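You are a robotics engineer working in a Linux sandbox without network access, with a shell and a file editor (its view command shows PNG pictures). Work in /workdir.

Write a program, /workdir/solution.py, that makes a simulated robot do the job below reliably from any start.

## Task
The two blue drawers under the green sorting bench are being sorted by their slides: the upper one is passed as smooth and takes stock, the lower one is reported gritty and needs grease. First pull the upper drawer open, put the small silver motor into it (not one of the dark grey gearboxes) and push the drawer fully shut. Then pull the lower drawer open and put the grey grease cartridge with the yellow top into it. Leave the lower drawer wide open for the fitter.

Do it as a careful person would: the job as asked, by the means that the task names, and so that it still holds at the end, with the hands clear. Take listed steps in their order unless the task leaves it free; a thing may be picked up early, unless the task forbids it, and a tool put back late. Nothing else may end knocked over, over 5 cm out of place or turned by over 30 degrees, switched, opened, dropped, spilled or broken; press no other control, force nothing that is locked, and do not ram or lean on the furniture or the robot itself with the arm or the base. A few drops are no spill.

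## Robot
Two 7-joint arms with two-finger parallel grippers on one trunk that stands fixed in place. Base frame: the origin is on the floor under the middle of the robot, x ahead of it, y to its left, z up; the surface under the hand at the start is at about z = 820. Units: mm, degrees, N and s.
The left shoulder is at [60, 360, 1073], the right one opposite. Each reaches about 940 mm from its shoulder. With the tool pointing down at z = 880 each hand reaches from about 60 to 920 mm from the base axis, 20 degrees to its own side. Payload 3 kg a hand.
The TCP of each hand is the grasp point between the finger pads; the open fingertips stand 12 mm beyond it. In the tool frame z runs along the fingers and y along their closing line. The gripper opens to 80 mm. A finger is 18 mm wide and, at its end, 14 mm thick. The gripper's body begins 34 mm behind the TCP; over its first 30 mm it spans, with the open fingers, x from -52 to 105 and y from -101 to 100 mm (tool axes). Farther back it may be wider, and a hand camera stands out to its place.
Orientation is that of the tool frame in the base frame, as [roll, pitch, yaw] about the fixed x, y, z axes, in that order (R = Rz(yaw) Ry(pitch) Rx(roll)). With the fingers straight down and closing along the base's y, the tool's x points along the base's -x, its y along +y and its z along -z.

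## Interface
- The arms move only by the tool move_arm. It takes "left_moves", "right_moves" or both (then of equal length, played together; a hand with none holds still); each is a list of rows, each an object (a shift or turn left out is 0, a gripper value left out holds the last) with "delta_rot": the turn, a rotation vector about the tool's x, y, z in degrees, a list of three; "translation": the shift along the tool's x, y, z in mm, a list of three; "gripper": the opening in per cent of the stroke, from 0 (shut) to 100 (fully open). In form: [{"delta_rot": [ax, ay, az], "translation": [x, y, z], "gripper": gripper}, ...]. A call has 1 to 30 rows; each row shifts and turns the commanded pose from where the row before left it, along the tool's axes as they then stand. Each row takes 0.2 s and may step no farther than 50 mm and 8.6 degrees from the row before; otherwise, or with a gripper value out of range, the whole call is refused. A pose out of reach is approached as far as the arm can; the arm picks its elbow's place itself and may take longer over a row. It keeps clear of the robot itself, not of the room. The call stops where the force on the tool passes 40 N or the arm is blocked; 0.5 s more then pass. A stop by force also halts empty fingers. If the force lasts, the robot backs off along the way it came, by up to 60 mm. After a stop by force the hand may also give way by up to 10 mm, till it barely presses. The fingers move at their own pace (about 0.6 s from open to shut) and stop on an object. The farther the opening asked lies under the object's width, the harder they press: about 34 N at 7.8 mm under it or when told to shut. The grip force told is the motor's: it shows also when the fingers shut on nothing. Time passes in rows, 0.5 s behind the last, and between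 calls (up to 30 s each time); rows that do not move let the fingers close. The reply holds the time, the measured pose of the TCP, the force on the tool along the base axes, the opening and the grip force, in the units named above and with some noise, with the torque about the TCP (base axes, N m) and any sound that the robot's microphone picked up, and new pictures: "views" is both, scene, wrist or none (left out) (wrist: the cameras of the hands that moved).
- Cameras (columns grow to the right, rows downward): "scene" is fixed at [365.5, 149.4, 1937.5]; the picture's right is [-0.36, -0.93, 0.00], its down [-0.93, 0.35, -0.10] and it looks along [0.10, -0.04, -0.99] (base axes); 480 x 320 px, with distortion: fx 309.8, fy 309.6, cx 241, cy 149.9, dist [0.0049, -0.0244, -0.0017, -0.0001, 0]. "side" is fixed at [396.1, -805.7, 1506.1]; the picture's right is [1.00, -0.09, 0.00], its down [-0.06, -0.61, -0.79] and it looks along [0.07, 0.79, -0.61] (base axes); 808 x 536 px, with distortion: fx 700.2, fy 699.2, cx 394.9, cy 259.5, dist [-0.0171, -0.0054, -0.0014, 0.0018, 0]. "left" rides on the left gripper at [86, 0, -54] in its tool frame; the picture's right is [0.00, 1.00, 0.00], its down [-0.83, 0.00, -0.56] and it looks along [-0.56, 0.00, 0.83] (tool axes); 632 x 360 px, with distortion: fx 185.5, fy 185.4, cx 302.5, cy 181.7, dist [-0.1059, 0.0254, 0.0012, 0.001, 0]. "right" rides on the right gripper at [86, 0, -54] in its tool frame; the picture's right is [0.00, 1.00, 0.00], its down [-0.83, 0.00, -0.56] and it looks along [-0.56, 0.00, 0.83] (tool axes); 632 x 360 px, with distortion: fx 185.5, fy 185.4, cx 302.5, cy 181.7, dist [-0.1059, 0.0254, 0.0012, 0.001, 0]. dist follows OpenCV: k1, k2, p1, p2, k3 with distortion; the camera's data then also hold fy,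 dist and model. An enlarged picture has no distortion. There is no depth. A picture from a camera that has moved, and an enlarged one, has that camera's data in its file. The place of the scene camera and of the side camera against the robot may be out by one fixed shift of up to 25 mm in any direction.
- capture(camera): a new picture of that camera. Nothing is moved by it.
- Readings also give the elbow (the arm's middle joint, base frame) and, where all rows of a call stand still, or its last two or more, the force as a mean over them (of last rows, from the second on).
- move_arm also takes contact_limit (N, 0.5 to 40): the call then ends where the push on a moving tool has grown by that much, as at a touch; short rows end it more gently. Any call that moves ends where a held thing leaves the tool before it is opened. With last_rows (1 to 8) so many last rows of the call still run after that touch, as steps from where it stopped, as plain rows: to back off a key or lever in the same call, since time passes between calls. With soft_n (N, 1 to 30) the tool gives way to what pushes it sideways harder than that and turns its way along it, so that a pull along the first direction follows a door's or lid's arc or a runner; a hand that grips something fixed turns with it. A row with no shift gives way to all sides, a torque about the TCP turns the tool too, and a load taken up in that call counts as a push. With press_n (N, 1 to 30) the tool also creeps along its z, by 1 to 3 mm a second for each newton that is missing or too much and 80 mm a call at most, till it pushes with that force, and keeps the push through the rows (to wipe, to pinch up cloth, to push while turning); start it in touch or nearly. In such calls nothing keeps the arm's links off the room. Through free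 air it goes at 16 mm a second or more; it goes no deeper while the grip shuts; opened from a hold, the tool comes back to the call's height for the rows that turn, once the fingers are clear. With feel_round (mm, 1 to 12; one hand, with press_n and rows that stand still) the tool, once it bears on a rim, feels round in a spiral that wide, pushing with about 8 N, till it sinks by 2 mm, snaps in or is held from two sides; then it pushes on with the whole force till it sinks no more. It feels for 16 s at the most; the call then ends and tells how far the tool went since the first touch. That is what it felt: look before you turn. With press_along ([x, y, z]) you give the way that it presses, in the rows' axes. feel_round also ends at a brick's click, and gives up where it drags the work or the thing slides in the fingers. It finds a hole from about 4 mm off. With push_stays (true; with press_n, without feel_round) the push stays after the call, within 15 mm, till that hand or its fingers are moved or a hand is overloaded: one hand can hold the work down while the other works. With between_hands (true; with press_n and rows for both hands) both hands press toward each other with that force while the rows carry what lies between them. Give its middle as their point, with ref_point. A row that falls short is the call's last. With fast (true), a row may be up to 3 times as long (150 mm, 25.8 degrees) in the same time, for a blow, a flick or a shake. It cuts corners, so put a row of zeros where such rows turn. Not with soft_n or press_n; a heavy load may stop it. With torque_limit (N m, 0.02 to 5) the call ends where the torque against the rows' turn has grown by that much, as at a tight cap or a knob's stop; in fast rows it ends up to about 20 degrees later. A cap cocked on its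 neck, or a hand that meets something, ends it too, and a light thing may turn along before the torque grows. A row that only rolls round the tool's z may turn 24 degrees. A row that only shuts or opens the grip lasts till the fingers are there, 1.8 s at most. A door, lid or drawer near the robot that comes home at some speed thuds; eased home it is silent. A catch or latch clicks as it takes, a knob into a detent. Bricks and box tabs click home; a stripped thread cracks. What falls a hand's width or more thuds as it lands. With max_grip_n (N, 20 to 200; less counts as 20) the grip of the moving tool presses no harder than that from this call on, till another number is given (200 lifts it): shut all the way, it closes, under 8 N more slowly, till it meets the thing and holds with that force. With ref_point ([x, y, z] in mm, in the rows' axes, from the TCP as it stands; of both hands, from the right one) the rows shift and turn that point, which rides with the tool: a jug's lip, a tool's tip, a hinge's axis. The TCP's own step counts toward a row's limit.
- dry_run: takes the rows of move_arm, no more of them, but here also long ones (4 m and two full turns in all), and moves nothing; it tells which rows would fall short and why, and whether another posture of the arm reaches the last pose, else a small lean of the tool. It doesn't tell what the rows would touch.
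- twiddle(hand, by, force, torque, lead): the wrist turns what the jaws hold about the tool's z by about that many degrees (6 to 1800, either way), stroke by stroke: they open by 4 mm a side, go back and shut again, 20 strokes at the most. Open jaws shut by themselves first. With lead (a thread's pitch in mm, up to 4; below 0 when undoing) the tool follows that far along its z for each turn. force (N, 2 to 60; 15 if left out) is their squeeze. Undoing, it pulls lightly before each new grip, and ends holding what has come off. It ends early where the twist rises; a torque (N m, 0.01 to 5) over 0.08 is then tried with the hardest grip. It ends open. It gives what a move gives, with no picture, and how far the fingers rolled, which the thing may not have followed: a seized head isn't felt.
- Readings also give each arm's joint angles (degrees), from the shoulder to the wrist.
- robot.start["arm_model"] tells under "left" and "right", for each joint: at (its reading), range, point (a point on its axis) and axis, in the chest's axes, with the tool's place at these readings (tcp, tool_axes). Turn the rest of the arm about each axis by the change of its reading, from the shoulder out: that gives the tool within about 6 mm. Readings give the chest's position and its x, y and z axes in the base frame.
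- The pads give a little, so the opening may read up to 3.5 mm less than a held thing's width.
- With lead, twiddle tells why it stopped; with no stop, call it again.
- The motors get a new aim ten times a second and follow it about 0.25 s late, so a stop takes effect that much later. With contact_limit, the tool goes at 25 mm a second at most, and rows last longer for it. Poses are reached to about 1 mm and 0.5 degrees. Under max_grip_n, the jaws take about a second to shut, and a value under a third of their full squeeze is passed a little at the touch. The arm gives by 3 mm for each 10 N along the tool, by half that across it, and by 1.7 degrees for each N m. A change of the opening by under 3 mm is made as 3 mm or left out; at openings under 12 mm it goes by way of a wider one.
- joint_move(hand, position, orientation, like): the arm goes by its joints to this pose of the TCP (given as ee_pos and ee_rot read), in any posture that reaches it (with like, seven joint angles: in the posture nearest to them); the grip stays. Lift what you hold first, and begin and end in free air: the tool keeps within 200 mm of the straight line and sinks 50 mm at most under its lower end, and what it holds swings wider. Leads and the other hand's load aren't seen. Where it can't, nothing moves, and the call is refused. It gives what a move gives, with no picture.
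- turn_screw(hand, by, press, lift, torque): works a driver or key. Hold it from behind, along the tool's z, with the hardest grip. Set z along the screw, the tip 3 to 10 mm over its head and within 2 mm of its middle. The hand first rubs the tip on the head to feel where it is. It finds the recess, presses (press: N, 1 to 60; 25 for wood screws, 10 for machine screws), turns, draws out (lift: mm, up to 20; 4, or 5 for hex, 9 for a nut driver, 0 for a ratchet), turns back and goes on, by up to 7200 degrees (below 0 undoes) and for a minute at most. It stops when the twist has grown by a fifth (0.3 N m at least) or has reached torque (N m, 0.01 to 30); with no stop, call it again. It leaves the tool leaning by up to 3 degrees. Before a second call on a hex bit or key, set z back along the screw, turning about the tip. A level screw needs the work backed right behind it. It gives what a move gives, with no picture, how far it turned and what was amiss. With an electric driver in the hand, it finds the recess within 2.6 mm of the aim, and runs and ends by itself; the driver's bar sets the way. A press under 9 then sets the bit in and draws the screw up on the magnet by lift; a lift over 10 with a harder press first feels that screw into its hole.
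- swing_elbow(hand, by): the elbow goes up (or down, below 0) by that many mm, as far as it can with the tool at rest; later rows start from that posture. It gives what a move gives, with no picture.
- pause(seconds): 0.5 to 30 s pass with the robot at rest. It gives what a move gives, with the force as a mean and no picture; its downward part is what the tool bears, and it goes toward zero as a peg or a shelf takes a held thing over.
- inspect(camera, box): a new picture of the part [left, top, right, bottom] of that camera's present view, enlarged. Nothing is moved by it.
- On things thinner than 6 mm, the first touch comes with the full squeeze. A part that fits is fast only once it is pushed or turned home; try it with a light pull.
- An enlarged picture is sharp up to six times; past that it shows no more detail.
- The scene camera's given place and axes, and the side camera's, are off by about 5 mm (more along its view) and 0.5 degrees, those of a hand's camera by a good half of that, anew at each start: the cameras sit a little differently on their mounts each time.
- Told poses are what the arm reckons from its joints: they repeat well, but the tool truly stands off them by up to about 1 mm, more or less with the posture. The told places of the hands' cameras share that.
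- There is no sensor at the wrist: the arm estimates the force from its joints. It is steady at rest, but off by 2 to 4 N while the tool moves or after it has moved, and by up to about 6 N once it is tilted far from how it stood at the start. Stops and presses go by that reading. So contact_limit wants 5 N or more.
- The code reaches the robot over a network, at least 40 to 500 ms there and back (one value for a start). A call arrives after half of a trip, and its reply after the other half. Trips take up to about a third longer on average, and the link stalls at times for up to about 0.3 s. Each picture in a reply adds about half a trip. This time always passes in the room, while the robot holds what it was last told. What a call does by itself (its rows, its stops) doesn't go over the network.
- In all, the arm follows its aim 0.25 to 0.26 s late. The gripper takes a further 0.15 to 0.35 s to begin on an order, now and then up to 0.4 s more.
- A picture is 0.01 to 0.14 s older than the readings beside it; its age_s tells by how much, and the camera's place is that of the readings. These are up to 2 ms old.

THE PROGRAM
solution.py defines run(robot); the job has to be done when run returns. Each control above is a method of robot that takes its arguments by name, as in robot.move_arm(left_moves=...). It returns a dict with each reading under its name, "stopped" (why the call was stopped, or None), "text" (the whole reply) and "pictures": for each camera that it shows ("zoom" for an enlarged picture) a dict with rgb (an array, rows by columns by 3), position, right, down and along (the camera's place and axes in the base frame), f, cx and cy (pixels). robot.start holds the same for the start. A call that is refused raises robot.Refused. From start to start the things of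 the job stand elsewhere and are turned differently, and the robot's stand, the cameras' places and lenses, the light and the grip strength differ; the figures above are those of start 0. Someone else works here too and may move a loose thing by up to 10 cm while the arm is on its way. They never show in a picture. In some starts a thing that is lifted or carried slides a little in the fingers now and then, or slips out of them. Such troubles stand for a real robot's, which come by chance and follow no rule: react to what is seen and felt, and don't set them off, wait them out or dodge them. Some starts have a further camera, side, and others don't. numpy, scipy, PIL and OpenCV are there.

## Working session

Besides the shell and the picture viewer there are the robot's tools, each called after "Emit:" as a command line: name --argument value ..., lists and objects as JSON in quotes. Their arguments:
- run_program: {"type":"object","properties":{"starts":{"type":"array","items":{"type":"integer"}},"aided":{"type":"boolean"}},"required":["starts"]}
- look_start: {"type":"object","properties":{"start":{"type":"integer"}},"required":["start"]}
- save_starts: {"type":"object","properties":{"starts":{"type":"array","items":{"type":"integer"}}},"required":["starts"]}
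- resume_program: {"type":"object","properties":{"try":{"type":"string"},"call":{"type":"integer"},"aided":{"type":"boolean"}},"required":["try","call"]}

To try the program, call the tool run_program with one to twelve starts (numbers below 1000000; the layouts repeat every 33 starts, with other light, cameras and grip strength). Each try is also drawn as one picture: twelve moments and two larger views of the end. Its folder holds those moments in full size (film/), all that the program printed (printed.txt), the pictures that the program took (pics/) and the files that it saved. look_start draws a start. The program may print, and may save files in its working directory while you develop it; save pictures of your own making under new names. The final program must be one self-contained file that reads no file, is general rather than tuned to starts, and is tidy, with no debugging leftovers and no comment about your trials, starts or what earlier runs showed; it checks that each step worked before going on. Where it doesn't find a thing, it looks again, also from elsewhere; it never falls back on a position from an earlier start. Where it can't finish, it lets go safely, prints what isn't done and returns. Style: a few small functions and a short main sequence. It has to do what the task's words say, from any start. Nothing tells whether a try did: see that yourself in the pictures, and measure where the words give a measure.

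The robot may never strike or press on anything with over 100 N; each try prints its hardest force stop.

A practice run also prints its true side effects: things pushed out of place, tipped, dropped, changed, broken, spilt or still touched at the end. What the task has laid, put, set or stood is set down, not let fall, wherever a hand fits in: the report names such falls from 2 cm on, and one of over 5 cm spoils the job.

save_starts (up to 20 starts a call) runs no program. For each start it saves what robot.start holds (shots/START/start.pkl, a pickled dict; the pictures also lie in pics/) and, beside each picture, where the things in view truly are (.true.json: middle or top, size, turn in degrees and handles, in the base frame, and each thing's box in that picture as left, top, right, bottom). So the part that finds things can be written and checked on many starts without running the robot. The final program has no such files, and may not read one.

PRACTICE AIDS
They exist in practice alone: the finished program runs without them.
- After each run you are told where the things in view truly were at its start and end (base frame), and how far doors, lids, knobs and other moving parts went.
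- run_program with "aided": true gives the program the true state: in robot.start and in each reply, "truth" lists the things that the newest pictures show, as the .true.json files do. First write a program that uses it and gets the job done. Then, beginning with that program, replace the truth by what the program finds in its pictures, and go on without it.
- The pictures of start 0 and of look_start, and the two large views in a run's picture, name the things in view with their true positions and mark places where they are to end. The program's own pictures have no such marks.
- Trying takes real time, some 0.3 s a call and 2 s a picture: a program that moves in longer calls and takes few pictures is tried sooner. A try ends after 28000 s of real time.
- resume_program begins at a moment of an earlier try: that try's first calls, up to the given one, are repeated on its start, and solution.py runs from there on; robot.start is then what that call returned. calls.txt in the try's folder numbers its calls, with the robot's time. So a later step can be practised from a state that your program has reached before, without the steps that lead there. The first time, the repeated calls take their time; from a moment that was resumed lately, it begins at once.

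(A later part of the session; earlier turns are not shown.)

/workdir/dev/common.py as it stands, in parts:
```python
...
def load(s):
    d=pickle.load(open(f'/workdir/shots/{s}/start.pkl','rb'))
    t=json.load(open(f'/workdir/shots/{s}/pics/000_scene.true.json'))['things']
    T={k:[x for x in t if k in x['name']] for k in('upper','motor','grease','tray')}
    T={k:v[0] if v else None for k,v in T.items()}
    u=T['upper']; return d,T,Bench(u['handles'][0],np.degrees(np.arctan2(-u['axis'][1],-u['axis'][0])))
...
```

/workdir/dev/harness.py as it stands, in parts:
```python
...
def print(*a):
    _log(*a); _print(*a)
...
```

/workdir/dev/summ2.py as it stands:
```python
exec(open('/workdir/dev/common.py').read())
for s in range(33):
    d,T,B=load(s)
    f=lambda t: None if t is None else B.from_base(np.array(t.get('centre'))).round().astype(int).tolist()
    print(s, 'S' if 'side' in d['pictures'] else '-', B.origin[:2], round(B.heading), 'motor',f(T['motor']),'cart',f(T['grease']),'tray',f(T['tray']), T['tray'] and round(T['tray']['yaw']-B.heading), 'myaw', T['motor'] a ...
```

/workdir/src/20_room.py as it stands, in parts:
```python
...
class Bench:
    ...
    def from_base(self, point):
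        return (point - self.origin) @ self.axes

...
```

```bash
cd /workdir && cat src/40_plan.py src/50_look.py src/60_drawers.py src/70_stow.py
```

```text
# ---------------------------------------------------------------- choosing poses

BACK_OFF = 60


def bearing(hand, point):
    away = point - SHOULDER[hand]
    return np.degrees(np.arctan2(away[1], away[0]))


def backed_off(pose, by=BACK_OFF):
    return pose[0] - by * pose[1][:, 2], pose[1]


def viewpoints(rig, point, distance):
    """Hands and postures whose camera looks down on a point (bench coordinates), the best first."""
    target, found = rig.bench.to_base(point), []
    for hand, lean, roll in itertools.product(HANDS, (0, 12, 24, 36), range(0, 360, 45)):
        sight = tool_axes(bearing(hand, target), lean, roll)
        rot = sight @ turn((0, 1, 0), 18)
        q, _ = entries(rig, hand, (target - distance * sight[:, 2] - rot @ CAMERA, rot), 12)
        if len(q):
            margin = np.minimum(np.minimum(clearance(rig, hand, q, fingers=True), 2 * joint_room(hand, q)), 35)
            merit = margin / 3 - lean / 2 - effort(rig, hand, q)
            found.append((merit.max(), hand, q[merit.argmax()]))
    return [choice[1:] for choice in sorted(found, key=lambda choice: -choice[0])]


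Hold = collections.namedtuple("Hold", "hand posture point rot until on_handle")


def drawer_grips(bench, drawer):
    """Ways to grip a drawer, on its handle or on a side wall: the point when it is shut, and the tool's axes."""
    z = HANDLE_Z[drawer]
    for pitch, yaw, roll in itertools.product((0, 10, 20), (0, -20, 20, -35, 35, -50, 50), (90, -90)):
        rot = tool_axes(bench.heading, 90 - pitch, roll)
        yield np.array([0, 0, z]), turn(rot[:, 1], yaw) @ rot, True
    for side, back, tilt, roll in itertools.product((-1, 1), (80, 140, 200), (0, -20, 20), (0, 180)):
        yield np.array([back, side * WALL, z + WALL_TOP - 8]), tool_axes(bench.heading, tilt, roll), False


def grip_pose(bench, point, rot, out):
    return bench.to_base(point - (out, 0, 0)), rot


def plan_holds(rig, drawer, goal):
    """Grips that move a drawer toward being out by goal, those that get it farthest first."""
    bench, found = rig.bench, []
    begin = bench.out[drawer]
    stations = np.linspace(begin, goal, int(abs(goal - begin) / 20) + 2)[1:]
    for hand, (point, rot, on_handle) in itertools.product(HANDS, drawer_grips(bench, drawer)):
        bench.out[drawer], best = begin, None
        grip = grip_pose(bench, point, rot, begin)
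        first, margin = entries(rig, hand, backed_off(grip), 8)
        left, q, margin = rehearse(rig, hand, first, margin, between(backed_off(grip), grip), 5)
        for out in stations:
            bench.out[drawer], first = out, first[left]
            grip = grip_pose(bench, point, rot, out)
            left, q, margin = rehearse(rig, hand, q, margin, [grip], 5)
            if not len(left):
                break
            free, _, spare = rehearse(rig, hand, q, margin, between(grip, backed_off(grip, 40)), 5)
            if len(free):
                merit = abs(out - begin) / 5 + 10 * (out == goal) + 10 * on_handle + np.minimum(spare, 18)
                merit -= effort(rig, hand, first[left][free])
                best = merit.max(), Hold(hand, first[left][free][merit.argmax()], point, rot, out, on_handle)
        found += [best] if best else []
    bench.out[drawer] = begin
    return [hold for _, hold in sorted(found, key=lambda choice: -choice[0])]


def free_travel(bench, drawer):
    """How far a drawer can come out before it nears the robot's trunk."""
    front = np.array([(v, u, HANDLE_Z[drawer]) for v, half in ((FRONT, HALF_WIDTH), (-5, 62))
                      for u in np.linspace(-half, half, 15)])
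    return next((out for out in range(0, TRAVEL, 5) if box_gap(bench.to_base(front - (out, 0, 0)), TRUNK).min() < 30),
                TRAVEL)


Carry = collections.namedtuple("Carry", "hand posture grasp way place")


def grasps(bench, thing):
    """Hands and poses that take a thing between level jaws, the most upright first."""
    point = bench.to_base(thing.grip)
    for tilt, hand in itertools.product((0, 12, 22, 28, 33, 37, 41, 45), HANDS):
        if thing.axis is None:
            headings = [bearing(hand, point) + swerve for swerve in (0, 15, -15, 40, -40)]
            headings += [bench.heading + square for square in (0, 90, -90, 180)]
        else:
            headings = [bench.heading + thing.axis, bench.heading + thing.axis + 180]
        over_tips = 12 * np.cos(np.radians(tilt)) + 9 * np.sin(np.radians(tilt))
        for roll, heading in itertools.product((180, 0), headings):
            yield hand, (point + over_tips * UP, tool_axes(heading, tilt, roll))


def set_downs(bench, drawer, hand, grasp, rise):
    """Poses that stand a held thing, as it was, on the floor of the open drawer; the middle first."""
    middle = (FRONT + 18 - bench.out[drawer] - 5) / 2
    for spin, du, dv in itertools.product((0, 30, -30, 60, -60, 90, -90, 135, -135), (0, 60, -60, 115, -115),
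                                          (0, 0.3, -0.3)):
        point = bench.to_base((middle * (1 + dv), du, HANDLE_Z[drawer] + FLOOR + rise))
        yield point, turn(UP, bearing(hand, point) - bearing(hand, grasp[0]) + spin) @ grasp[1]


def carry_way(bench, grasp, place, height):
    """The corners of a way that stays over the bench and the drawer: up, to the bench's edge, over the place."""
    start, end = bench.from_base(grasp[0]), bench.from_base(place[0])
    lifted = (bench.to_base((*start[:2], height)), grasp[1])
    above = (bench.to_base((*end[:2], height)), place[1])
    if start[2] < BENCH_Z or abs(start[1]) < 100:
        return [lifted, above]
    edge = bench.to_base((np.clip(start[0], 45, 80), np.clip(start[1], -100, 100), height))
    share = np.linalg.norm(edge - lifted[0]) / (np.linalg.norm(edge - lifted[0]) + np.linalg.norm(edge - above[0]))
    spin = Rotation.from_matrix(grasp[1].T @ place[1]).as_rotvec(degrees=True)
    return [lifted, (edge, grasp[1] @ turn(spin, share)), above]


def plan_carries(rig, thing, drawer):
    """Ways to take a thing and set it down in the open drawer, the roomy ones first."""
    bench = rig.bench
    low = thing.base + 25 if thing.base < BENCH_Z else max(TRAY_RIM + 10, thing.grip[2] + 10 if thing.axis else 0)
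    for least, (hand, grasp) in itertools.product((10, 3), grasps(bench, thing)):
        first, margin = entries(rig, hand, backed_off(grasp), 3)
        taken, q, margin = rehearse(rig, hand, first, margin, between(backed_off(grasp), grasp, 8), least)
        if not len(taken):
            continue
        rise = grasp[0][2] - thing.base
        places = (place for place in set_downs(bench, drawer, hand, grasp, rise)
                  if (clearance(rig, hand, postures(hand, *place, 12)) > least + 5).any())
        for higher, place in itertools.product((0, 40, 95), itertools.islice(places, 8)):
            way = carry_way(bench, grasp, place, low + higher + rise)
            left, now, spare = rehearse(rig, hand, q, margin, between(grasp, way[0], 8), least)
            over = [pose for a, b in itertools.pairwise(way) for pose in between(a, b, 15)]
            carried, now, spare = rehearse(rig, hand, now, spare, over, least, fingers=True)
            down = between(way[-1], place) + between(place, backed_off(place))
            done, _, spare = rehearse(rig, hand, now, spare, down, least)
            if len(done):
                options = first[taken[left][carried][done]]
                yield Carry(hand, options[(spare - effort(rig, hand, options)).argmax()], grasp, way, place)
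                break

# ---------------------------------------------------------------- looking

def snapshot(rig, hand):
    return rig.corrected(hand, rig.call("capture", camera=hand)["pictures"][hand])


def close_up(rig, hand, point, radius):
    """An enlarged picture of what lies within a radius of a point (bench coordinates)."""
    picture, target = snapshot(rig, hand), rig.bench.to_base(point)
    size = np.array(picture["rgb"].shape[1::-1])
    half = radius * picture["f"] / ((target - picture["position"]) @ picture["along"])
    half = size * np.clip(half / size[1], 1 / 12, 1 / 2)
    middle = np.clip(project(picture, target), half, size - half)
    box = np.r_[middle - half, middle + half].round().astype(int).tolist()
    return rig.corrected(hand, rig.call("inspect", camera=hand, box=box)["pictures"]["zoom"])


def look_down(rig, point, distance, radius):
    """An enlarged picture from over a point (bench coordinates), or None if no hand gets there."""
    hand = next((hand for hand, q in viewpoints(rig, point, distance)[:8] if travel(rig, hand, q)), None)
    return hand and close_up(rig, hand, point, radius)


def look_for(rig, kind, spot, distance, reach):
    """Look for a thing round a spot on the bench or on a drawer's floor."""
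    picture = look_down(rig, spot + 25 * UP, distance, max(0.8 * reach, 70))
    return picture and kind.find(picture, rig.bench, spot, reach)


def search(rig, kind, near):
    """Look the bench and the open drawer over for a thing, beginning near a point, and then look closely."""
    bench = rig.bench
    spots = [(v, u, BENCH_Z) for v in (150, 400) for u in (-240, -40, 160)]
    spots += [(v, 0, z + FLOOR) for z, out in zip(HANDLE_Z, bench.out) if out > 100 for v in (-out / 2, -50)]
    bench.loose.pop(kind, None)
    for spot in sorted(np.array(spots, float), key=lambda spot: np.linalg.norm(spot - near)):
        thing = look_for(rig, kind, spot, 380, 230)
        thing = thing and look_for(rig, kind, np.array([*thing.grip[:2], spot[2]]), 330, 50)
        if thing:
            half = np.array([1, 1, 0]) * (10 + (kind.width if thing.axis is None else kind.height) / 2)
            foot = np.array([*thing.grip[:2], thing.base])
            bench.loose[kind] = foot - half, foot + half + UP * (kind.height if thing.axis is None else kind.width)
            return thing
    return None

# ---------------------------------------------------------------- the drawers

GIVE = 8  # sideways force at which the hand gives way to a drawer


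def take_hold(rig, drawer, hold):
    """Close the fingers on a drawer's handle or wall. Tells whether they hold it."""
    hand, grip = hold.hand, grip_pose(rig.bench, hold.point, hold.rot, rig.bench.out[drawer])
    if not (glide(rig, hand, backed_off(grip)) and glide(rig, hand, grip, step=10, contact_limit=12)):
        return False
    rig.call("move_arm", **{hand + "_moves": [{"gripper": 0}] + [{}] * 5}, soft_n=GIVE)
    return holds_drawer(rig, hold)


def holds_drawer(rig, hold):
    least, most = (6, 15) if hold.on_handle else (0.8, 8)
    return least < rig.width(hold.hand) < most


def shift_drawer(rig, drawer, hand, goal, step, **options):
    """Move a held drawer along its runners until it is out by goal. Gives why it stopped short, if it did."""
    bench, (start, rot) = rig.bench, rig.pose(hand)
    way = bench.out[drawer] - goal
    shares = np.sin(np.linspace(0, np.pi, min(int(abs(way) / step * 1.6) + 2, 30) + 2)[1:-1])
    rows = [{"translation": (rot.T @ bench.axes[:, 0] * way * share / shares.sum()).tolist()} for share in shares]
    reply = rig.call("move_arm", **{hand + "_moves": rows}, **options)
    bench.out[drawer] -= (rig.pose(hand)[0] - start) @ bench.axes[:, 0]
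    return reply["stopped"]


def let_go(rig, hand, width):
    """Open the fingers and draw them back."""
    set_jaws(rig, hand, width)
    glide(rig, hand, backed_off(rig.pose(hand), 45), step=12)


def push_home(rig, drawer, hand):
    """Ease a held drawer onto its stop. It is home when a firm push moves it no farther."""
    bench = rig.bench
    for _ in range(4):
        before = bench.out[drawer]
        push = -np.dot(rig.readings[hand + "_ft_force"], bench.axes[:, 0])
        stopped = shift_drawer(rig, drawer, hand, before - 14, 0.7, contact_limit=float(np.clip(26 - push, 10, 26)))
        if stopped and before - bench.out[drawer] < 2:
            if abs(bench.out[drawer]) < 10:
                bench.out[drawer] = 0.0
            return


def slide(rig, drawer, goal, tolerance):
    """Pull or push a drawer, in as many grips as it takes, till it is out by goal."""
    bench = rig.bench
    for _ in range(8):
        if abs(bench.out[drawer] - goal) <= tolerance:
            return
        hold = next((hold for hold in plan_holds(rig, drawer, goal)[:10] if travel(rig, hold.hand, hold.posture)), None)
        if hold is None:
            break
        set_jaws(rig, hold.hand, 40)
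        if take_hold(rig, drawer, hold):
            shift_drawer(rig, drawer, hold.hand, hold.until or 3, 12, soft_n=GIVE)
            if hold.until == 0:
                push_home(rig, drawer, hold.hand)
        let_go(rig, hold.hand, 40)
    raise Stuck(f"the drawer stays out by {bench.out[drawer]:.0f} mm")

# ---------------------------------------------------------------- putting things away

def raised(pose, by):
    return pose[0] + by * UP, pose[1]


def still_there(rig, hand, kind, thing):
    """Whether a standing thing is where it was seen, now that the hand is close to it."""
    if thing.axis is not None:
        return True
    top = np.array([*thing.grip[:2], thing.base + kind.height - 3])
    floor = BENCH_Z if thing.base >= BENCH_Z else thing.base
    spot = yellow_spot(close_up(rig, hand, top, 35), rig.bench, top, 15, floor, 4 if kind is MOTOR else 14)
    return spot is not None and np.linalg.norm(spot - top) < 7


def holds(rig, hand, kind):
    return kind.width - 5 < rig.width(hand) < kind.width + 7


def pick_up(rig, kind, carry):
    """Close the fingers on a thing. If they don't get it, they let go and draw back."""
    hand = carry.hand
    if glide(rig, hand, backed_off(carry.grasp, 20), step=10, contact_limit=8):
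        glide(rig, hand, carry.grasp, step=3, contact_limit=8)
    if np.linalg.norm(rig.pose(hand)[0] - carry.grasp[0]) < 5:
        set_jaws(rig, hand, 0)
        if holds(rig, hand, kind):
            return True
    let_go(rig, hand, kind.width + 30)
    return False


def set_down(rig, kind, carry):
    """Carry a held thing to its place and lower it till it rests. Tells whether it stayed in hand so long."""
    hand, arrived = carry.hand, False
    glide(rig, hand, *carry.way, raised(carry.place, 20), step=20)
    if holds(rig, hand, kind):
        depth = rig.pose(hand)[0][2] - carry.place[0][2] + 15
        glide(rig, hand, raised(rig.pose(hand), -depth), step=2.5, contact_limit=6)
        arrived = holds(rig, hand, kind) and np.linalg.norm(rig.pose(hand)[0] - carry.place[0]) < 30
    if rig.width(hand) > 5:
        let_go(rig, hand, kind.width + 25)
    glide(rig, hand, raised(rig.pose(hand), 40))
    return arrived


def stow(rig, kind, drawer):
    """Put a thing into an open drawer. If it gets away or falls, find it again and set it down anew."""
    bench, near, rests = rig.bench, np.array([150, 0, BENCH_Z]), False
    for _ in range(12):
        thing = search(rig, kind, near)
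        if thing is None:
            raise Stuck(f"the {kind.name} is nowhere to be seen")
        inside, near, box = thing.base < BENCH_Z, thing.grip, bench.loose.pop(kind)
        carries = [] if inside and rests else list(itertools.islice(plan_carries(rig, thing, drawer), 4))
        bench.loose[kind] = box
        carry = next((carry for carry in carries if travel(rig, carry.hand, carry.posture)), None)
        if carry is None and inside:
            return
        if carry is None:
            raise Stuck(f"the {kind.name} is out of reach")
        set_jaws(rig, carry.hand, kind.width + 30)
        glide(rig, carry.hand, backed_off(carry.grasp))
        if still_there(rig, carry.hand, kind, thing) and pick_up(rig, kind, carry):
            rests = set_down(rig, kind, carry)
            near = bench.from_base(rig.pose(carry.hand)[0]) - 150 * UP
    raise Stuck(f"the {kind.name} keeps getting away")
```

```bash
cd /workdir && cat dev/harness.py dev/x4.py dev/common.py dev/pics.py dev/lg.sh dev/tile.py dev/f3.py dev/t1.py
```

```text
# ================= development harness =================
import pickle as _pk, time as _time
_SHOTS={}
_print=print
def _log(*a):
    with open('x_log.txt','a') as f: _print(*a,file=f)
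def print(*a):
    _log(*a); _print(*a)
def _keep(name,p):
    _SHOTS[name]=p; cv2.imwrite('x_'+name+'.png',p['rgb'][:,:,::-1]); _pk.dump({k:v for k,v in p.items() if k!='rgb'},open('x_'+name+'.pkl','wb'))
def _cap(rig,name,cam): _keep(name,rig.robot.capture(camera=cam)['pictures'][cam])
def _zoom(rig,name,cam,box): _keep(name,rig.robot.inspect(camera=cam,box=box)['pictures']['zoom'])
_call=Rig.call
def _logged(self,control,**a):
    h=a.get('hand') or ('left' if 'left_moves' in a else 'right')
    try: r=_call(self,control,**a)
    except self.robot.Refused as e:
        print('  REFUSED',control,h,e); raise
    if control in('move_arm','joint_move','pause'):
        dq=f" dq {np.abs(np.array(r[h+'_joint angles'])-a['like']).max():.1f}" if 'like' in a else ''
        P=np.array(r[h+'_ee_pos']); F=np.array(r[h+'_ft_force'])
        if self.bench: P=self.bench.from_base(P); F=F@self.bench.axes
        extra=[l for l in r['text'].split('\n') if not l.startswith(('time:','left_','right_','chest ','left joints','right joints'))]
        _log(f"  {r['time']:6.1f} {control[:5]} {h[0]} b{P.round(1).tolist()} F{F.round().astype(int).tolist()} w{r[h+'_width']} g{r[h+'_gripper_force']} q{np.round(r[h+'_joint angles']).astype(int).tolist()}{dq}",*extra)
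    return r
Rig.call=_logged
def _true(r,name): return [t for t in r['truth'] if name in t['name']][0]
def _true_bench(r):
    d=_true(r,'upper'); return Bench(d['handles'][0],np.degrees(np.arctan2(-d['axis'][1],-d['axis'][0])))

_N=[0]; _TRUTH={}
_call2=Rig.call
def _tracked(self,control,**a):
    r=_call2(self,control,**a)
    if 'truth' in r and r.get('pictures'):
        for t in r['truth']:
            for k in ('motor','grease','upper','second drawer'):
                if k in t['name'] and 'floor' not in t['name']: _TRUTH[k]=dict(t,time=self.readings['time'])
    return r
Rig.call=_tracked
def _spy(kind):
    def find(picture,bench,middle,reach):
        t=_time.time(); thing=kind.find(picture,bench,middle,reach); _N[0]+=1; k='motor' if 'motor' in kind.name else 'grease'
        name=f'{_N[0]:03d}_{k}_{reach}'; T=_TRUTH.get(k)
        _keep(name,dict(picture,truth=T,bench=(bench.origin,bench.heading,list(bench.out)),middle=middle,reach=reach))
        _log('FIND',name,np.round(middle).tolist(),'->',thing and (thing.grip.round(1).tolist(),float(thing.base),thing.axis and int(thing.axis)),'true',T and (bench.from_base(np.array(T['centre'])).round(1).tolist(),T['tilt'],round(T['yaw']-bench.heading),T['time']),f'{_time.time()-t:.1f}s')
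        return thing
    return kind._replace(find=find)
MOTOR,CARTRIDGE=_spy(MOTOR),_spy(CARTRIDGE)
def _trace(name):
    f=globals()[name]
    def g(*a,**k):
        r=f(*a,**k); _log('>>',name,r if not isinstance(r,tuple) else ''); return r
    globals()[name]=g
for _n in ('still_there','pick_up','set_down','take_hold','shift_drawer'): _trace(_n)
def run(robot):
    rig=Rig(robot); b=rig.bench=find_bench([rig.corrected(h,robot.start['pictures'][h]) for h in HANDS])
    rnd=np.random.default_rng(int(b.origin.sum()*1000))
    global set_down
    proper=set_down; left=[0]
    def toss(rig,kind,carry):
        if left[0]<=0: return proper(rig,kind,carry)
        left[0]-=1; h=carry.hand; way=[carry.grasp]+carry.way+[raised(carry.place,30)]
        P=[p for a,c in itertools.pairwise(way[1:]) for p in between(a,c,20)]
        on=[k for k,p in enumerate(P) if b.from_base(p[0])[0]>110]
        k=on[rnd.integers(len(on))] if on and rnd.random()<0.8 else rnd.integers(len(P)*2//3,len(P))
        p=carry.way[0] if on and rnd.random()<0.3 else P[k]
        if not glide(rig,h,*([c for c in carry.way[:1]]+[c for c in carry.way[1:] if b.from_base(c[0])[0]>b.from_base(p[0])[0]-1 and b.from_base(p[0])[0]<70]),p): 
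            glide(rig,h,raised(rig.pose(h),40)); return False
        q=raised(p,25); ax=turn(UP,rnd.random()*360)[:,0]
        tilted=(q[0],turn(ax,28)@q[1])
        if rehearse(rig,h,rig.posture(h)[None],np.array([20.]),between(p,tilted),3)[0].size: glide(rig,h,tilted)
        set_jaws(rig,h,75); _log('TOSS',kind.name,b.from_base(rig.pose(h)[0]).round()); glide(rig,h,raised(rig.pose(h),40)); return False
    set_down=toss
    try:
        search(rig,CARTRIDGE,np.array([150,100,BENCH_Z]))
        slide(rig,UPPER,min(340,free_travel(b,UPPER)),45); left[0]=5
        try: stow(rig,MOTOR,UPPER)
        except Stuck as e: print('STUCK',e)
        b.loose.pop(MOTOR,None)
        slide(rig,UPPER,0,0)
        slide(rig,LOWER,min(410,free_travel(b,LOWER)),25); left[0]=5
        stow(rig,CARTRIDGE,LOWER)
    except Stuck as e: print('STUCK',e)
    for h in HANDS: swing(rig,h,PARKED[h])
import sys,time,json,pickle,glob,os
exec(''.join(open(f).read() for f in sorted(glob.glob('/workdir/src/*.py'))))
np.set_printoptions(suppress=True,linewidth=200,precision=1)
def load(s):
    d=pickle.load(open(f'/workdir/shots/{s}/start.pkl','rb'))
    t=json.load(open(f'/workdir/shots/{s}/pics/000_scene.true.json'))['things']
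    T={k:[x for x in t if k in x['name']] for k in('upper','motor','grease','tray')}
    T={k:v[0] if v else None for k,v in T.items()}
    u=T['upper']; return d,T,Bench(u['handles'][0],np.degrees(np.arctan2(-u['axis'][1],-u['axis'][0])))
class Fake:
    class Refused(Exception): pass
    def __init__(s,d): s.start=d
def parked_rig(s):
    d,T,B=load(s); rig=Rig(Fake(d)); rig.bench=B
    for h in HANDS: rig.readings[h+'_joint angles']=((PARKED[h]-ZERO)*SIGN[h]).tolist()
    return rig,T,B
def rd(h,q): return ((q-ZERO)*SIGN[h]).round().astype(int).tolist()
exec(open('/workdir/dev/common.py').read())
def pic(path):
    p=pickle.load(open(path[:-4]+'.pkl','rb')); p['rgb']=cv2.imread(path)[:,:,::-1].copy(); return p
def bench_of(path):
    s=int(path.split('_start')[1].split('/')[0])%33
    return load(s)[2]
def start_pics(s):
    d,T,B=load(s); rig=Rig(Fake(d)); out={}; sh={}
    for h in HANDS:
        R=rig.pose(h)[1]; sh[h]=camera_shift(d['pictures'][h],R); out[h]=dict(d['pictures'][h],position=np.array(d['pictures'][h]['position'])+R@sh[h])
    return out,sh
for d in "$@"; do echo "== $d"; grep -E '^(FIND|TOSS|STUCK|>> (still_there|pick_up|take_hold) False|>> set_down)|REFUS|left the' $d/x_log.txt | sed 's/q\[[^]]*\]//; s/stopped in row.*left the tool.*/SLIP/; s/\.0\b//g; s/, /,/g' | cut -c1-140; done
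import sys, cv2, numpy as np
out=sys.argv[1]; cols=int(sys.argv[2]); W=int(sys.argv[3]); fs=sys.argv[4:]
ims=[]
for f in fs:
    im=cv2.imread(f); s=W/im.shape[1]; im=cv2.resize(im,None,fx=s,fy=s,interpolation=cv2.INTER_AREA if s<1 else cv2.INTER_CUBIC)[:,:W]
    cv2.putText(im,'/'.join(f.split('/')[-2:])[-32:],(3,14),0,0.45,(0,255,255),1); ims.append(im)
rows=[ims[i:i+cols] for i in range(0,len(ims),cols)]
M=np.zeros((sum(max(i.shape[0] for i in r) for r in rows),cols*W,3),np.uint8); y=0
for r in rows:
    for k,i in enumerate(r): M[y:y+i.shape[0],k*W:k*W+i.shape[1]]=i
    y+=max(i.shape[0] for i in r)
cv2.imwrite(out,M)
exec(open('/workdir/dev/common.py').read())
for s in (map(int,sys.argv[1:]) if len(sys.argv)>1 else range(33)):
    rig,T,B=parked_rig(s); t=time.time()
    m=B.from_base(np.array(T['motor']['centre'])); c=B.from_base(np.array(T['grease']['centre']))
    line=f'{s:2d}'
    B.out=[min(340,free_travel(B,0)),0]
    B.loose={'c':((c[0]-25,c[1]-25,820),(c[0]+25,c[1]+25,915))}
    for name,thing,dr in (('motor',Sighting(np.array([m[0],m[1],838.]),823,25,None),0),('cart',Sighting(np.array([c[0],c[1],880.]),820,35,None),1)):
        if dr: B.out=[0,min(410,free_travel(B,1))]; B.loose={}
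        t=time.time(); V=viewpoints(rig,np.array([*thing.grip[:2],850]),330); tv=time.time()-t
        v=V[0]; F=link_frames(v[0],v[1])[0,7]
        sight=F[:3,:3]@turn((0,1,0),-18)[:,2]
        line+=f' | {name} view {v[0][0]} lean {np.degrees(np.arccos(-sight[2])):.0f} ({len(V)}) {tv:.1f}s'
        t=time.time(); C=next(plan_carries(rig,thing,dr),None)
        if C is None: line+=' NONE'; continue
        R=C.grasp[1]; line+=f" {C.hand[0]} tilt {np.degrees(np.arccos(-R[2,2])):.0f} place {B.from_base(C.place[0]).round()} lift {C.way[0][0][2]-C.grasp[0][2]:.0f} {time.time()-t:.1f}s {'' if find_route(rig,C.hand,C.posture) else 'NOROUTE'}"
    print(line,flush=True)
exec(open('/workdir/dev/pics.py').read())
for f in sorted(glob.glob('runs/006_start*/x_*_motor_motor.png')+glob.glob('runs/006_start*/x_*_grease_grease.png')+glob.glob('runs/006_start*/x_over1_*[re].png')):
    n=os.path.basename(f)
    if not n.startswith(('x_over1','x_in','x_over0_m')): continue
    p=pic(f); B=bench_of(f); k='motor' if 'motor' in n else 'grease'; t=p['truth'][k]; c=B.from_base(np.array(t['centre']))
    floor=820 if c[2]>800 else 648 if c[2]>640 else 514; B.out=[340,405]; t0=time.time()
    th=(MOTOR if k=='motor' else CARTRIDGE).find(p,B,np.array([c[0]+10,c[1]-10,floor]),50 if n.count('_')==3 else 230)
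    print(f[9:-4].ljust(36),'tilt',t['tilt'],'yaw',round(t['yaw']-B.heading),th and ((th.grip-c)[:2],th.grip[2],th.base,th.axis),'%.1fs'%(time.time()-t0))
```

```bash
cd /workdir && ls runs/006_start22 runs/006_start18 runs/006_start9; cat runs/006_start22/printed.txt | head -50; sh dev/lg.sh runs/006_start22 | tail -40
```

```text
runs/006_start18:
calls.txt
film
film.png
pics
printed.txt
solution.py
x_all.pkl
x_all.png
x_all_grease.pkl
x_all_grease.png
x_all_motor.pkl
x_all_motor.png
x_handle.pkl
x_handle.png
x_handlez.pkl
x_handlez.png
x_in_motor.pkl
x_in_motor.png
x_in_motor_motor.pkl
x_in_motor_motor.png
x_log.txt
x_lost0_grease.pkl
x_lost0_grease.png
x_lost0_grease_grease.pkl
x_lost0_grease_grease.png
x_lost0_motor.pkl
x_lost0_motor.png
x_lost0_motor_motor.pkl
x_lost0_motor_motor.png
x_over0_grease.pkl
x_over0_grease.png
x_over0_grease_grease.pkl
x_over0_grease_grease.png
x_over0_motor.pkl
x_over0_motor.png
x_over0_motor_motor.pkl
x_over0_motor_motor.png
x_over1_grease.pkl
x_over1_grease.png
x_over1_grease_grease.pkl
x_over1_grease_grease.png
x_over1_motor.pkl
x_over1_motor.png
x_over1_motor_motor.pkl
x_over1_motor_motor.png
x_pre0_grease.pkl
x_pre0_grease.png
x_pre0_grease_grease.pkl
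x_pre0_grease_grease.png
x_pre0_motor.pkl
x_pre0_motor.png
x_pre0_motor_motor.pkl
x_pre0_motor_motor.png
x_pre1_motor.pkl
x_pre1_motor.png
x_pre1_motor_motor.pkl
x_pre1_motor_motor.png
x_set_motor.pkl
x_set_motor.png
x_set_motor_motor.pkl
x_set_motor_motor.png

runs/006_start22:
calls.txt
film
film.png
pics
printed.txt
solution.py
x_all.pkl
x_all.png
x_all_grease.pkl
x_all_grease.png
x_all_motor.pkl
x_all_motor.png
x_handle.pkl
x_handle.png
x_handlez.pkl
x_handlez.png
x_in_motor.pkl
x_in_motor.png
x_in_motor_motor.pkl
x_in_motor_motor.png
x_log.txt
x_lost0_grease.pkl
x_lost0_grease.png
x_lost0_grease_grease.pkl
x_lost0_grease_grease.png
x_over0_grease.pkl
x_over0_grease.png
x_over0_grease_grease.pkl
x_over0_grease_grease.png
x_over0_motor.pkl
x_over0_motor.png
x_over0_motor_motor.pkl
x_over0_motor_motor.png
x_over1_grease.pkl
x_over1_grease.png
x_over1_grease_grease.pkl
x_over1_grease_grease.png
x_pre0_grease.pkl
x_pre0_grease.png
x_pre0_grease_grease.pkl
x_pre0_grease_grease.png
x_pre0_motor.pkl
x_pre0_motor.png
x_pre0_motor_motor.pkl
x_pre0_motor_motor.png
x_set_motor.pkl
x_set_motor.png
x_set_motor_motor.pkl
x_set_motor_motor.png

runs/006_start9:
calls.txt
film
film.png
pics
printed.txt
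solution.py
x_all.pkl
x_all.png
x_all_grease.pkl
x_all_grease.png
x_all_motor.pkl
x_all_motor.png
x_handle.pkl
x_handle.png
x_handlez.pkl
x_handlez.png
x_in_motor.pkl
x_in_motor.png
x_in_motor_motor.pkl
x_in_motor_motor.png
x_log.txt
x_lost0_grease.pkl
x_lost0_grease.png
x_lost0_grease_grease.pkl
x_lost0_grease_grease.png
x_over0_grease.pkl
x_over0_grease.png
x_over0_grease_grease.pkl
x_over0_grease_grease.png
x_over0_motor.pkl
x_over0_motor.png
x_over0_motor_motor.pkl
x_over0_motor_motor.png
x_over1_grease.pkl
x_over1_grease.png
x_over1_grease_grease.pkl
x_over1_grease_grease.png
x_pre0_grease.pkl
x_pre0_grease.png
x_pre0_grease_grease.pkl
x_pre0_grease_grease.png
x_pre0_motor.pkl
x_pre0_motor.png
x_pre0_motor_motor.pkl
x_pre0_motor_motor.png
x_set_motor.pkl
x_set_motor.png
x_set_motor_motor.pkl
x_set_motor_motor.png
motor grip True 23.7 44.9
set [ 0.4  0.  -0.8] 23.7
shut at -0.2828427124746824
grease grip True 36.1 43.8
STOP stopped in row 4 (left hand): the held thing left the tool; the commanded pose is now the measured one 0.0
lying {'name': 'grease cartridge', 'centre': [607.0, 108.0, 532.0], 'size': [36.0, 35.0, 90.0], 'yaw': -180.0, 'tilt': 90, 'foot_top_z': [512.0, 553.0]} [-54.44722215 -33.23401872 532.        ]
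== runs/006_start22
   197 move_ l b[-20.2,43.3,937.2] F[0,0,0] w0 g23.6  heard: thud SLIP
STOP SLIP
```

View /workdir/start0/pics/000_side.png

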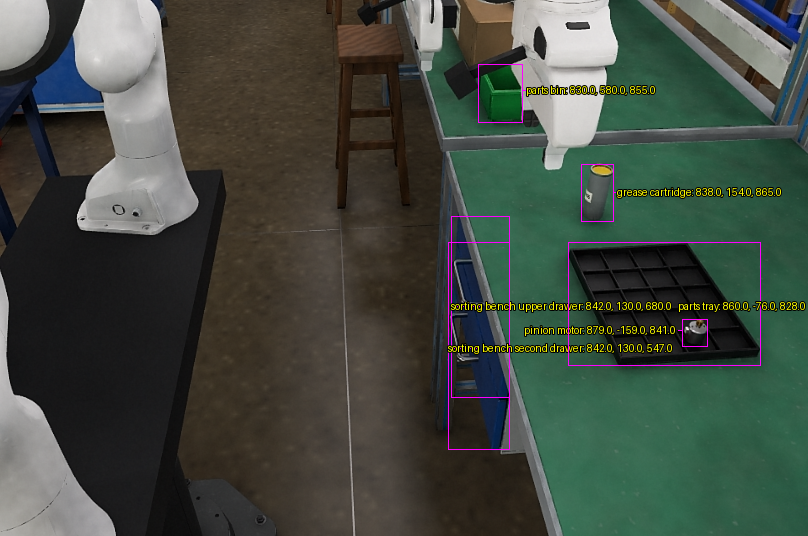

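```bash
cd /workdir && for s in 22 18 9 14 2 5 17 28; do echo "== $s"; grep -E -B2 'left the tool' runs/006_start$s/x_log.txt | sed 's/q\[[^]]*\]//; s/; the commanded.*//' | cut -c1-170; done
```

```text
== 22
   194.9 move_ l b[40.4, 86.7, 937.2] F[0, 1, -1] w36.1 g43.5 
   195.9 move_ l b[40.4, 58.7, 937.0] F[0, 1, -1] w36.1 g43.5 
   197.0 move_ l b[-20.2, 43.3, 937.2] F[0, 0, 0] w0.0 g23.6  heard: thud stopped in row 4 (left hand): the held thing left the tool
STOP stopped in row 4 (left hand): the held thing left the tool
== 18
motor grip True 24.3 26.9
    80.3 move_ l b[230.8, -220.5, 898.1] F[1, -2, 0] w24.3 g26.8 
    83.1 move_ l b[69.7, -119.2, 896.8] F[0, -2, 0] w0.0 g21.4  stopped in row 10 (left hand): the held thing left the tool
STOP stopped in row 10 (left hand): the held thing left the tool
--
grease grip True 35.7 26.7
   269.3 move_ l b[379.1, 88.2, 937.9] F[-1, -1, -1] w35.4 g0.1 
   270.1 move_ l b[374.3, 87.0, 938.0] F[0, 0, 0] w0.0 g21.4  stopped in row 1 (left hand): the held thing left the tool
STOP stopped in row 1 (left hand): the held thing left the tool
== 9
   189.5 move_ l b[70.1, 49.9, 937.8] F[1, 2, -2] w35.6 g26.2 
   192.6 move_ l b[-177.4, 0.1, 935.7] F[1, 0, -1] w35.6 g26.0 
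   193.9 move_ l b[-177.9, -0.4, 852.1] F[1, 0, -3] w0.0 g20.8  heard: thud stopped in row 5 (left hand): the held thing left the tool
STOP stopped in row 5 (left hand): the held thing left the tool
== 14
grease grip True 35.2 25.8
   244.0 move_ l b[220.2, 129.8, 936.4] F[2, -1, 2] w35.2 g26.6 
   246.1 move_ l b[126.4, 87.3, 937.4] F[1, -2, 2] w0.0 g18.6  stopped in row 6 (left hand): the held thing left the tool
STOP stopped in row 6 (left hand): the held thing left the tool
--
   270.9 move_ l b[170.8, 109.0, 892.3] F[0, -2, 2] w35.2 g25.8 
grease grip True 35.2 25.8
   272.4 move_ l b[170.9, 108.5, 937.0] F[0, 0, 1] w0.0 g20.0  stopped in row 3 (left hand): the held thing left the tool
STOP stopped in row 3 (left hand): the held thing left the tool
--
   298.0 move_ l b[172.7, 109.4, 936.4] F[-1, -2, 0] w35.2 g26.1 
   300.1 move_ l b[70.3, 60.0, 937.7] F[0, 0, 1] w27.2 g0.0 
   300.9 move_ l b[67.5, 59.2, 937.4] F[0, -1, 2] w0.0 g19.7  stopped in row 1 (left hand): the held thing left the tool
STOP stopped in row 1 (left hand): the held thing left the tool
== 2
motor grip True 24.3 31.1
   142.4 move_ r b[119.8, -220.7, 895.2] F[0, -3, 0] w24.3 g31.1 
   145.0 move_ r b[71.8, -64.5, 894.5] F[-1, -1, 1] w0.0 g21.5  stopped in row 9 (right hand): the held thing left the tool
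STOP stopped in row 9 (right hand): the held thing left the tool
== 5
== 17
== 28
    82.4 move_ l b[69.9, -120.1, 898.9] F[-1, -2, -2] w24.1 g21.3 
    85.5 move_ l b[-142.7, -59.7, 899.1] F[-3, -1, 0] w24.1 g20.5 
    88.3 move_ l b[-143.1, -60.2, 702.5] F[-1, -1, 1] w0.0 g12.0  stopped in row 10 (left hand): the held thing left the tool
STOP stopped in row 10 (left hand): the held thing left the tool
```

```bash
cd /workdir && cat dev/x3.py; cat dev/boxes.txt; python3 dev/summ2.py | head -40
```

```text
def _truth(rig,name):
    for cam in ('scene','side','left','right'):
        pass
def run(robot):
    rig=Rig(robot); b=rig.bench=_true_bench(robot.start)
    T={k:_true(robot.start,k) for k in ('motor','grease')}
    def at(k):
        for t in rig.readings.get('truth',[]):
            if k in t['name']: T[k]=t
        return b.from_base(np.array(T[k]['centre']))
    def shots(tag,hand,*keys):
        p=snapshot(rig,hand); [at(k) for k in keys]; p['truth']=dict(T); _keep(tag,p)
        for k in keys:
            z=close_up(rig,hand,p,at(k),50)
            if z: z['truth']=dict(T); _keep(tag+'_'+k,z)
    def slide(dr,goal,enough):
        for k in range(4):
            if abs(b.out[dr]-goal)<enough: break
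            for hold in plan_holds(rig,dr,goal)[:6]:
                set_jaws(rig,hold.hand,40)
                if travel(rig,hold.hand,hold.posture): break
            _log('HOLD',hold.hand,hold.on_handle,hold.until,(hold.rot[:,2]@b.axes).round(2))
            ok=take_hold(rig,dr,hold); _log('held',ok)
            if ok:
                shift_drawer(rig,dr,hold.hand,hold.until+(6 if hold.until==0 else 0),12,soft_n=GIVE)
                if hold.until==0:
                    shift_drawer(rig,dr,hold.hand,-12,1.2,contact_limit=12); print('shut at',b.out[dr]); b.out[dr]=0
            _log('out',b.out)
            let_go(rig,hold.hand,40)
    def stow(k,dr,gz,base,w):
      for n in range(3):
        rig.call('capture',camera='side' if 'side' in robot.start['pictures'] else 'scene')
        c=at(k); h=look_down(rig,c,330); shots(f'over{n}_'+k,h,k); c=at(k)
        if T[k]['tilt']>10 or c[2]<800: print('lying',T[k],c); return
        thing=Sighting(np.array([c[0],c[1],gz]),base,w,None)
        for C in plan_carries(rig,thing,dr):
            set_jaws(rig,C.hand,w+30)
            if travel(rig,C.hand,C.posture): break
        h=C.hand; glide(rig,h,backed_off(C.grasp)); shots(f'pre{n}_'+k,h,k)
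        if np.abs(at(k)-c).max()>3: print(k,'moved',at(k)-c,T[k]); continue
        ok=glide(rig,h,backed_off(C.grasp,15),10,contact_limit=8) and glide(rig,h,C.grasp,3,contact_limit=8); set_jaws(rig,h,0)
        print(k,'grip',ok,rig.width(h),rig.readings[h+'_gripper_force'])
        if rig.width(h)<w-5: let_go(rig,h,w+25); continue
        ok=all(glide(rig,h,p,20) for p in C.way) and glide(rig,h,(C.place[0]+25*UP,C.place[1]),20)
        if not ok:
            print('STOP',rig.readings['stopped'],rig.width(h)); shots(f'lost{n}_'+k,h,k); set_jaws(rig,h,w+25); glide(rig,h,(rig.pose(h)[0]+60*UP,rig.pose(h)[1])); continue
        glide(rig,h,(C.place[0]-8*UP,C.place[1]),2,contact_limit=6); print('set',(rig.pose(h)[0]-C.place[0]).round(1),rig.width(h))
        let_go(rig,h,w+25); shots('set_'+k,h,k)
        glide(rig,h,C.way[-1]); c=at(k); shots('in_'+k,h,k); return
    h=look_down(rig,(0,0,800),330); _keep('handle',snapshot(rig,h)); _keep('handlez',close_up(rig,h,_SHOTS['handle'],(0,0,704),110))
    h=look_down(rig,(200,0,850),400); shots('all',h,'motor','grease')
    c=at('grease'); b.loose={'c':((c[0]-30,c[1]-30,820),(c[0]+30,c[1]+30,935))}
    slide(UPPER,min(340,free_travel(b,UPPER)),45)
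    stow('motor',UPPER,838,823,25)
    slide(UPPER,0,1)
    slide(LOWER,min(408,free_travel(b,LOWER)),15)
    b.loose={}
    stow('grease',LOWER,880,820,35)
    for h in HANDS: swing(rig,h,PARKED[h])
[((350,-860,820),(720,-370,1000)),((100,-1500,820),(480,-950,1080)),((110,370,820),(330,530,895)),((80,620,820),(480,1100,1080)),((580,-1500,1130),(950,1500,1400)),((-1600,-1200,0),(-930,-180,1800)),((-1500,-100,0),(-1000,700,800))]
0 S [610. 130.] 0 motor [269, -289, 841] cart [228, 24, 865] tray [250, -206, 828] -90 myaw 176
1 S [622.  99.] 45 motor [124, -221, 841] cart [284, 177, 865] tray None None myaw -194
2 S [610.  30.] 0 motor [120, -221, 841] cart [275, 83, 865] tray [192, -130, 828] -90 myaw 166
3 S [622. -42.] 45 motor [274, -103, 841] cart [276, 191, 865] tray [250, -54, 828] -90 myaw -102
4 S [552.  28.] 45 motor [289, -179, 841] cart [259, 30, 865] tray [320, -129, 828] -90 myaw 96
5 S [552. 240.] 45 motor [283, -221, 841] cart [27, 31, 865] tray None None myaw -194
6 S [693.  28.] 45 motor [274, -32, 841] cart [286, 163, 865] tray None None myaw 48
7 S [610.  30.] 0 motor [267, -218, 841] cart [265, 207, 865] tray [291, -130, 828] -90 myaw -33
8 S [622.  28.] 45 motor [186, -43, 841] cart [85, 150, 865] tray [250, -84, 828] -90 myaw -214
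9 S [728. 205.] 45 motor [128, -125, 841] cart [198, 49, 865] tray None None myaw 6
10 S [622.  99.] 45 motor [115, -138, 841] cart [76, 182, 865] tray None None myaw -169
11 S [658. 134.] 45 motor [269, -126, 841] cart [273, 218, 865] tray None None myaw 88
12 S [622.  99.] 45 motor [223, -161, 841] cart [273, 116, 865] tray None None myaw -82
13 S [622.  99.] 45 motor [119, -185, 841] cart [30, 206, 865] tray None None myaw -174
14 S [622. 170.] 45 motor [238, -231, 841] cart [220, 129, 865] tray None None myaw -100
15 S [552.  28.] 45 motor [272, -128, 841] cart [230, 39, 865] tray [299, -129, 828] -90 myaw 120
16 S [693.  99.] 45 motor [266, -72, 841] cart [219, 174, 865] tray None None myaw -194
17 S [523. -57.] -45 motor [443, -230, 841] cart [129, 45, 865] tray [373, -129, 828] -90 myaw 13
18 S [622. 240.] 45 motor [231, -221, 841] cart [379, 88, 865] tray None None myaw -194
19 S [552. 240.] 45 motor [288, -226, 841] cart [200, 180, 865] tray [310, -129, 828] -90 myaw 64
20 S [622.  28.] 45 motor [230, -95, 841] cart [218, 230, 865] tray [250, -98, 828] -90 myaw 2
21 S [552.  28.] 45 motor [223, -61, 841] cart [40, 194, 865] tray [250, -64, 828] -90 myaw -187
22 S [622. 170.] 45 motor [230, -217, 841] cart [40, 86, 865] tray [153, -130, 828] -90 myaw 103
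23 S [552. 170.] 45 motor [178, -204, 841] cart [47, 138, 865] tray None None myaw 9
24 S [622. 170.] 45 motor [139, -89, 841] cart [63, 22, 865] tray None None myaw 39
25 S [622. 170.] 45 motor [197, -177, 841] cart [153, 83, 865] tray None None myaw 30
26 S [658. 205.] 45 motor [180, -33, 841] cart [175, 122, 865] tray None None myaw -49
27 S [587.  64.] 45 motor [144, -33, 841] cart [155, 186, 865] tray [164, -130, 828] -90 myaw -136
28 S [693. 170.] 45 motor [257, -125, 841] cart [340, 162, 865] tray None None myaw -1
29 S [622. 170.] 45 motor [162, -182, 841] cart [118, 237, 865] tray [186, -131, 828] -90 myaw 106
30 S [622. -43.] 45 motor [280, 27, 841] cart [43, 74, 865] tray [250, -24, 828] -90 myaw -182
31 S [622. 240.] 45 motor [161, -217, 841] cart [59, 108, 865] tray None None myaw 46
32 S [552.  99.] 45 motor [322, -182, 841] cart [362, 93, 865] tray None None myaw -141
```

```bash
cd /workdir && cat > dev/mv.py <<'EOF'
exec(open('/workdir/dev/pics.py').read())
for d in sorted(glob.glob('runs/006_start*'))+['runs/005_start0']:
    s=int(d.split('start')[1]); _,T,B=load(s)
    line=f'{s:2d}'
    for k in('motor','grease'):
        line+=f" | {k} {B.from_base(np.array(T[k]['centre'])).round()[:2]}"
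        for n in ('all','over0_motor','pre0_motor','over0_grease','pre0_grease'):
            f=f'{d}/x_{n}.pkl'
            if os.path.exists(f) and not (k=='motor' and 'grease' in n):
                t=pickle.load(open(f,'rb'))['truth'][k]; line+=f" {np.linalg.norm(np.array(t['centre'])-T[k]['centre']):.0f}"
    print(line)
EOF
python3 dev/mv.py
```

```text
14 | motor [ 238. -231.] 0 0 0 | grease [220. 129.] 0 0 0 0 0
17 | motor [ 443. -230.] 0 0 0 | grease [129.  45.] 0 0 0 0 0
18 | motor [ 231. -221.] 0 0 0 | grease [379.  88.] 0 0 0 0 0
 2 | motor [ 120. -221.] 0 0 0 | grease [275.  83.] 0 0 0 0 0
22 | motor [ 230. -217.] 0 0 0 | grease [40. 86.] 0 0 0 0 0
28 | motor [ 257. -125.] 0 0 0 | grease [340. 162.] 0 0 0 0 0
 5 | motor [ 283. -221.] 0 0 0 | grease [27. 31.] 0 0 0 0 0
 9 | motor [ 128. -125.] 0 0 0 | grease [198.  49.] 0 0 0 0 0
 0 | motor [ 269. -289.] | grease [228.  24.]
```

```bash
cd /workdir && sh dev/lg.sh runs/008_start22; grep -n -E 'heard' runs/008_start22/x_log.txt | sed 's/q\[[^]]*\]//' | cut -c1-150
```

```text
== runs/008_start22
FIND 001_grease_230 [150,160,820] -> ([39.9,85.5,872],820,None) true ([40,86.2,865],0,112,4.2) 0.1s
FIND 002_grease_50 [40,86,820] -> ([41.1,85.6,872],820,None) true ([40,86.2,865],0,112,6.1) 0.0s
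FIND 003_motor_230 [150,-40,820] -> ([231.3,-217,837.5],822,None) true ([230.9,-215.6,841],0,103,48) 0.1s
FIND 004_motor_50 [231,-217,820] -> ([230.1,-217.3,837.5],822,None) true ([230.9,-215.6,841],0,103,58.8) 0.0s
TOSS motor [ 230. -218.  876.]
FIND 005_motor_230 [150,-240,820] -> ([230.1,-219.6,837.5],822,None) true ([230.9,-218.5,841],0,103,84.8) 0.1s
FIND 006_motor_50 [230,-220,820] -> ([229.9,-219.3,837.5],822,None) true ([230.9,-218.5,841],0,103,87) 0.0s
TOSS motor [ 140. -148.  916.]
FIND 007_motor_230 [150,-240,820] -> ([87.7,-140.2,837.5],822,309) true ([87.7,-137.1,837],106,-131,117) 0.2s
FIND 008_motor_50 [88,-140,820] -> ([92.3,-137.4,837.5],822,324) true ([87.7,-137.1,837],106,-131,120.7) 0.2s
TOSS motor [-144.   -0.  787.]
FIND 009_motor_230 [-168,0,648] -> ([-36.7,-159.4,651],648,270) true ([-38.1,-156,659],90,-23,154.9) 0.2s
FIND 010_motor_50 [-37,-159,648] -> ([-32.5,-161.6,651],648,273) true ([-38.1,-156,659],90,-23,159.9) 0.2s
FIND 011_grease_230 [150,-40,820] -> ([39.3,87.3,872],820,None) true ([40,86.2,865],0,112,260.3) 0.1s
FIND 012_grease_50 [39,87,820] -> ([41,85.6,872],820,None) true ([40,86.2,865],0,112,264.2) 0.0s
TOSS grease cartridge [-178.    0.  709.]
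FIND 013_grease_230 [-202,0,514] -> ([-181.8,-14.8,566.5],514.5,None) true ([-180.9,-15.9,559],0,73,306.1) 0.1s
FIND 014_grease_50 [-182,-15,514] -> ([-181.6,-14.3,566.5],514.5,None) true ([-180.9,-15.9,559],0,73,308) 0.0s
TOSS grease cartridge [-177.   -1.  634.]
FIND 015_grease_230 [-202,0,514] -> ([-181.6,20.9,519.5],514.5,48) true ([-171.1,15.2,532],90,-212,346.9) 1.0s
FIND 016_grease_50 [-182,21,514] -> ([-133.4,32.3,519.5],514.5,60) true ([-171.1,15.2,532],90,-212,350.4) 0.5s
   371.1 move_ l b[-146.6,19.1,561.6] F[-1,1,1] w0 g34.7  SLIP
FIND 017_grease_230 [-202,0,514] -> ([-176.1,-2.9,519.5],514.5,48) true ([-166,-6.6,532],90,-213,375.4) 1.1s
FIND 018_grease_50 [-176,-3,514] -> ([-167.5,-9.9,519.5],514.5,56) true ([-166,-6.6,532],90,-213,378.1) 0.6s
TOSS grease cartridge [-178.    0.  586.]
FIND 019_grease_230 [-202,0,514] -> ([-223.1,23,519.5],514.5,52) true ([-225.6,29.9,532],90,-38,396.7) 0.9s
FIND 020_grease_50 [-223,23,514] -> ([-230.9,29.2,519.5],514.5,52) true ([-225.6,29.9,532],90,-38,399.4) 0.5s
TOSS grease cartridge [-177.   -1.  586.]
FIND 021_grease_230 [-202,0,514] -> ([-237.9,39.7,519.5],514.5,52) true ([-241.9,46,532],90,-34,420.6) 1.0s
FIND 022_grease_50 [-238,40,514] -> ([-239,41.7,519.5],514.5,56) true ([-241.9,46,532],90,-34,423.3) 0.5s
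>> set_down True
FIND 023_grease_230 [-202,0,514] -> ([-181.6,2.4,519.5],514.5,64) true ([-175.3,2.5,532],90,-28,447.6) 1.0s
FIND 024_grease_50 [-182,2,514] -> ([-176.2,-0.2,519.5],514.5,64) true ([-175.3,2.5,532],90,-28,450.4) 0.5s
79:   141.6 move_ l b[-144.0, -0.5, 786.6] F[-1, 2, 0] w74.5 g0.1  heard: thud
104:   194.2 move_ r b[-0.5, 1.0, 703.6] F[1, 5, 2] w10.8 g44.2  heard: thud stopped in row 23 (right hand): the force on the tool changed by as much 
161:   291.1 move_ l b[-177.9, 0.2, 708.6] F[-1, 1, -1] w75.0 g0.0  heard: thud
231:   393.6 move_ l b[-177.9, 0.2, 586.1] F[-1, 1, 1] w75.0 g0.1  heard: thud
```

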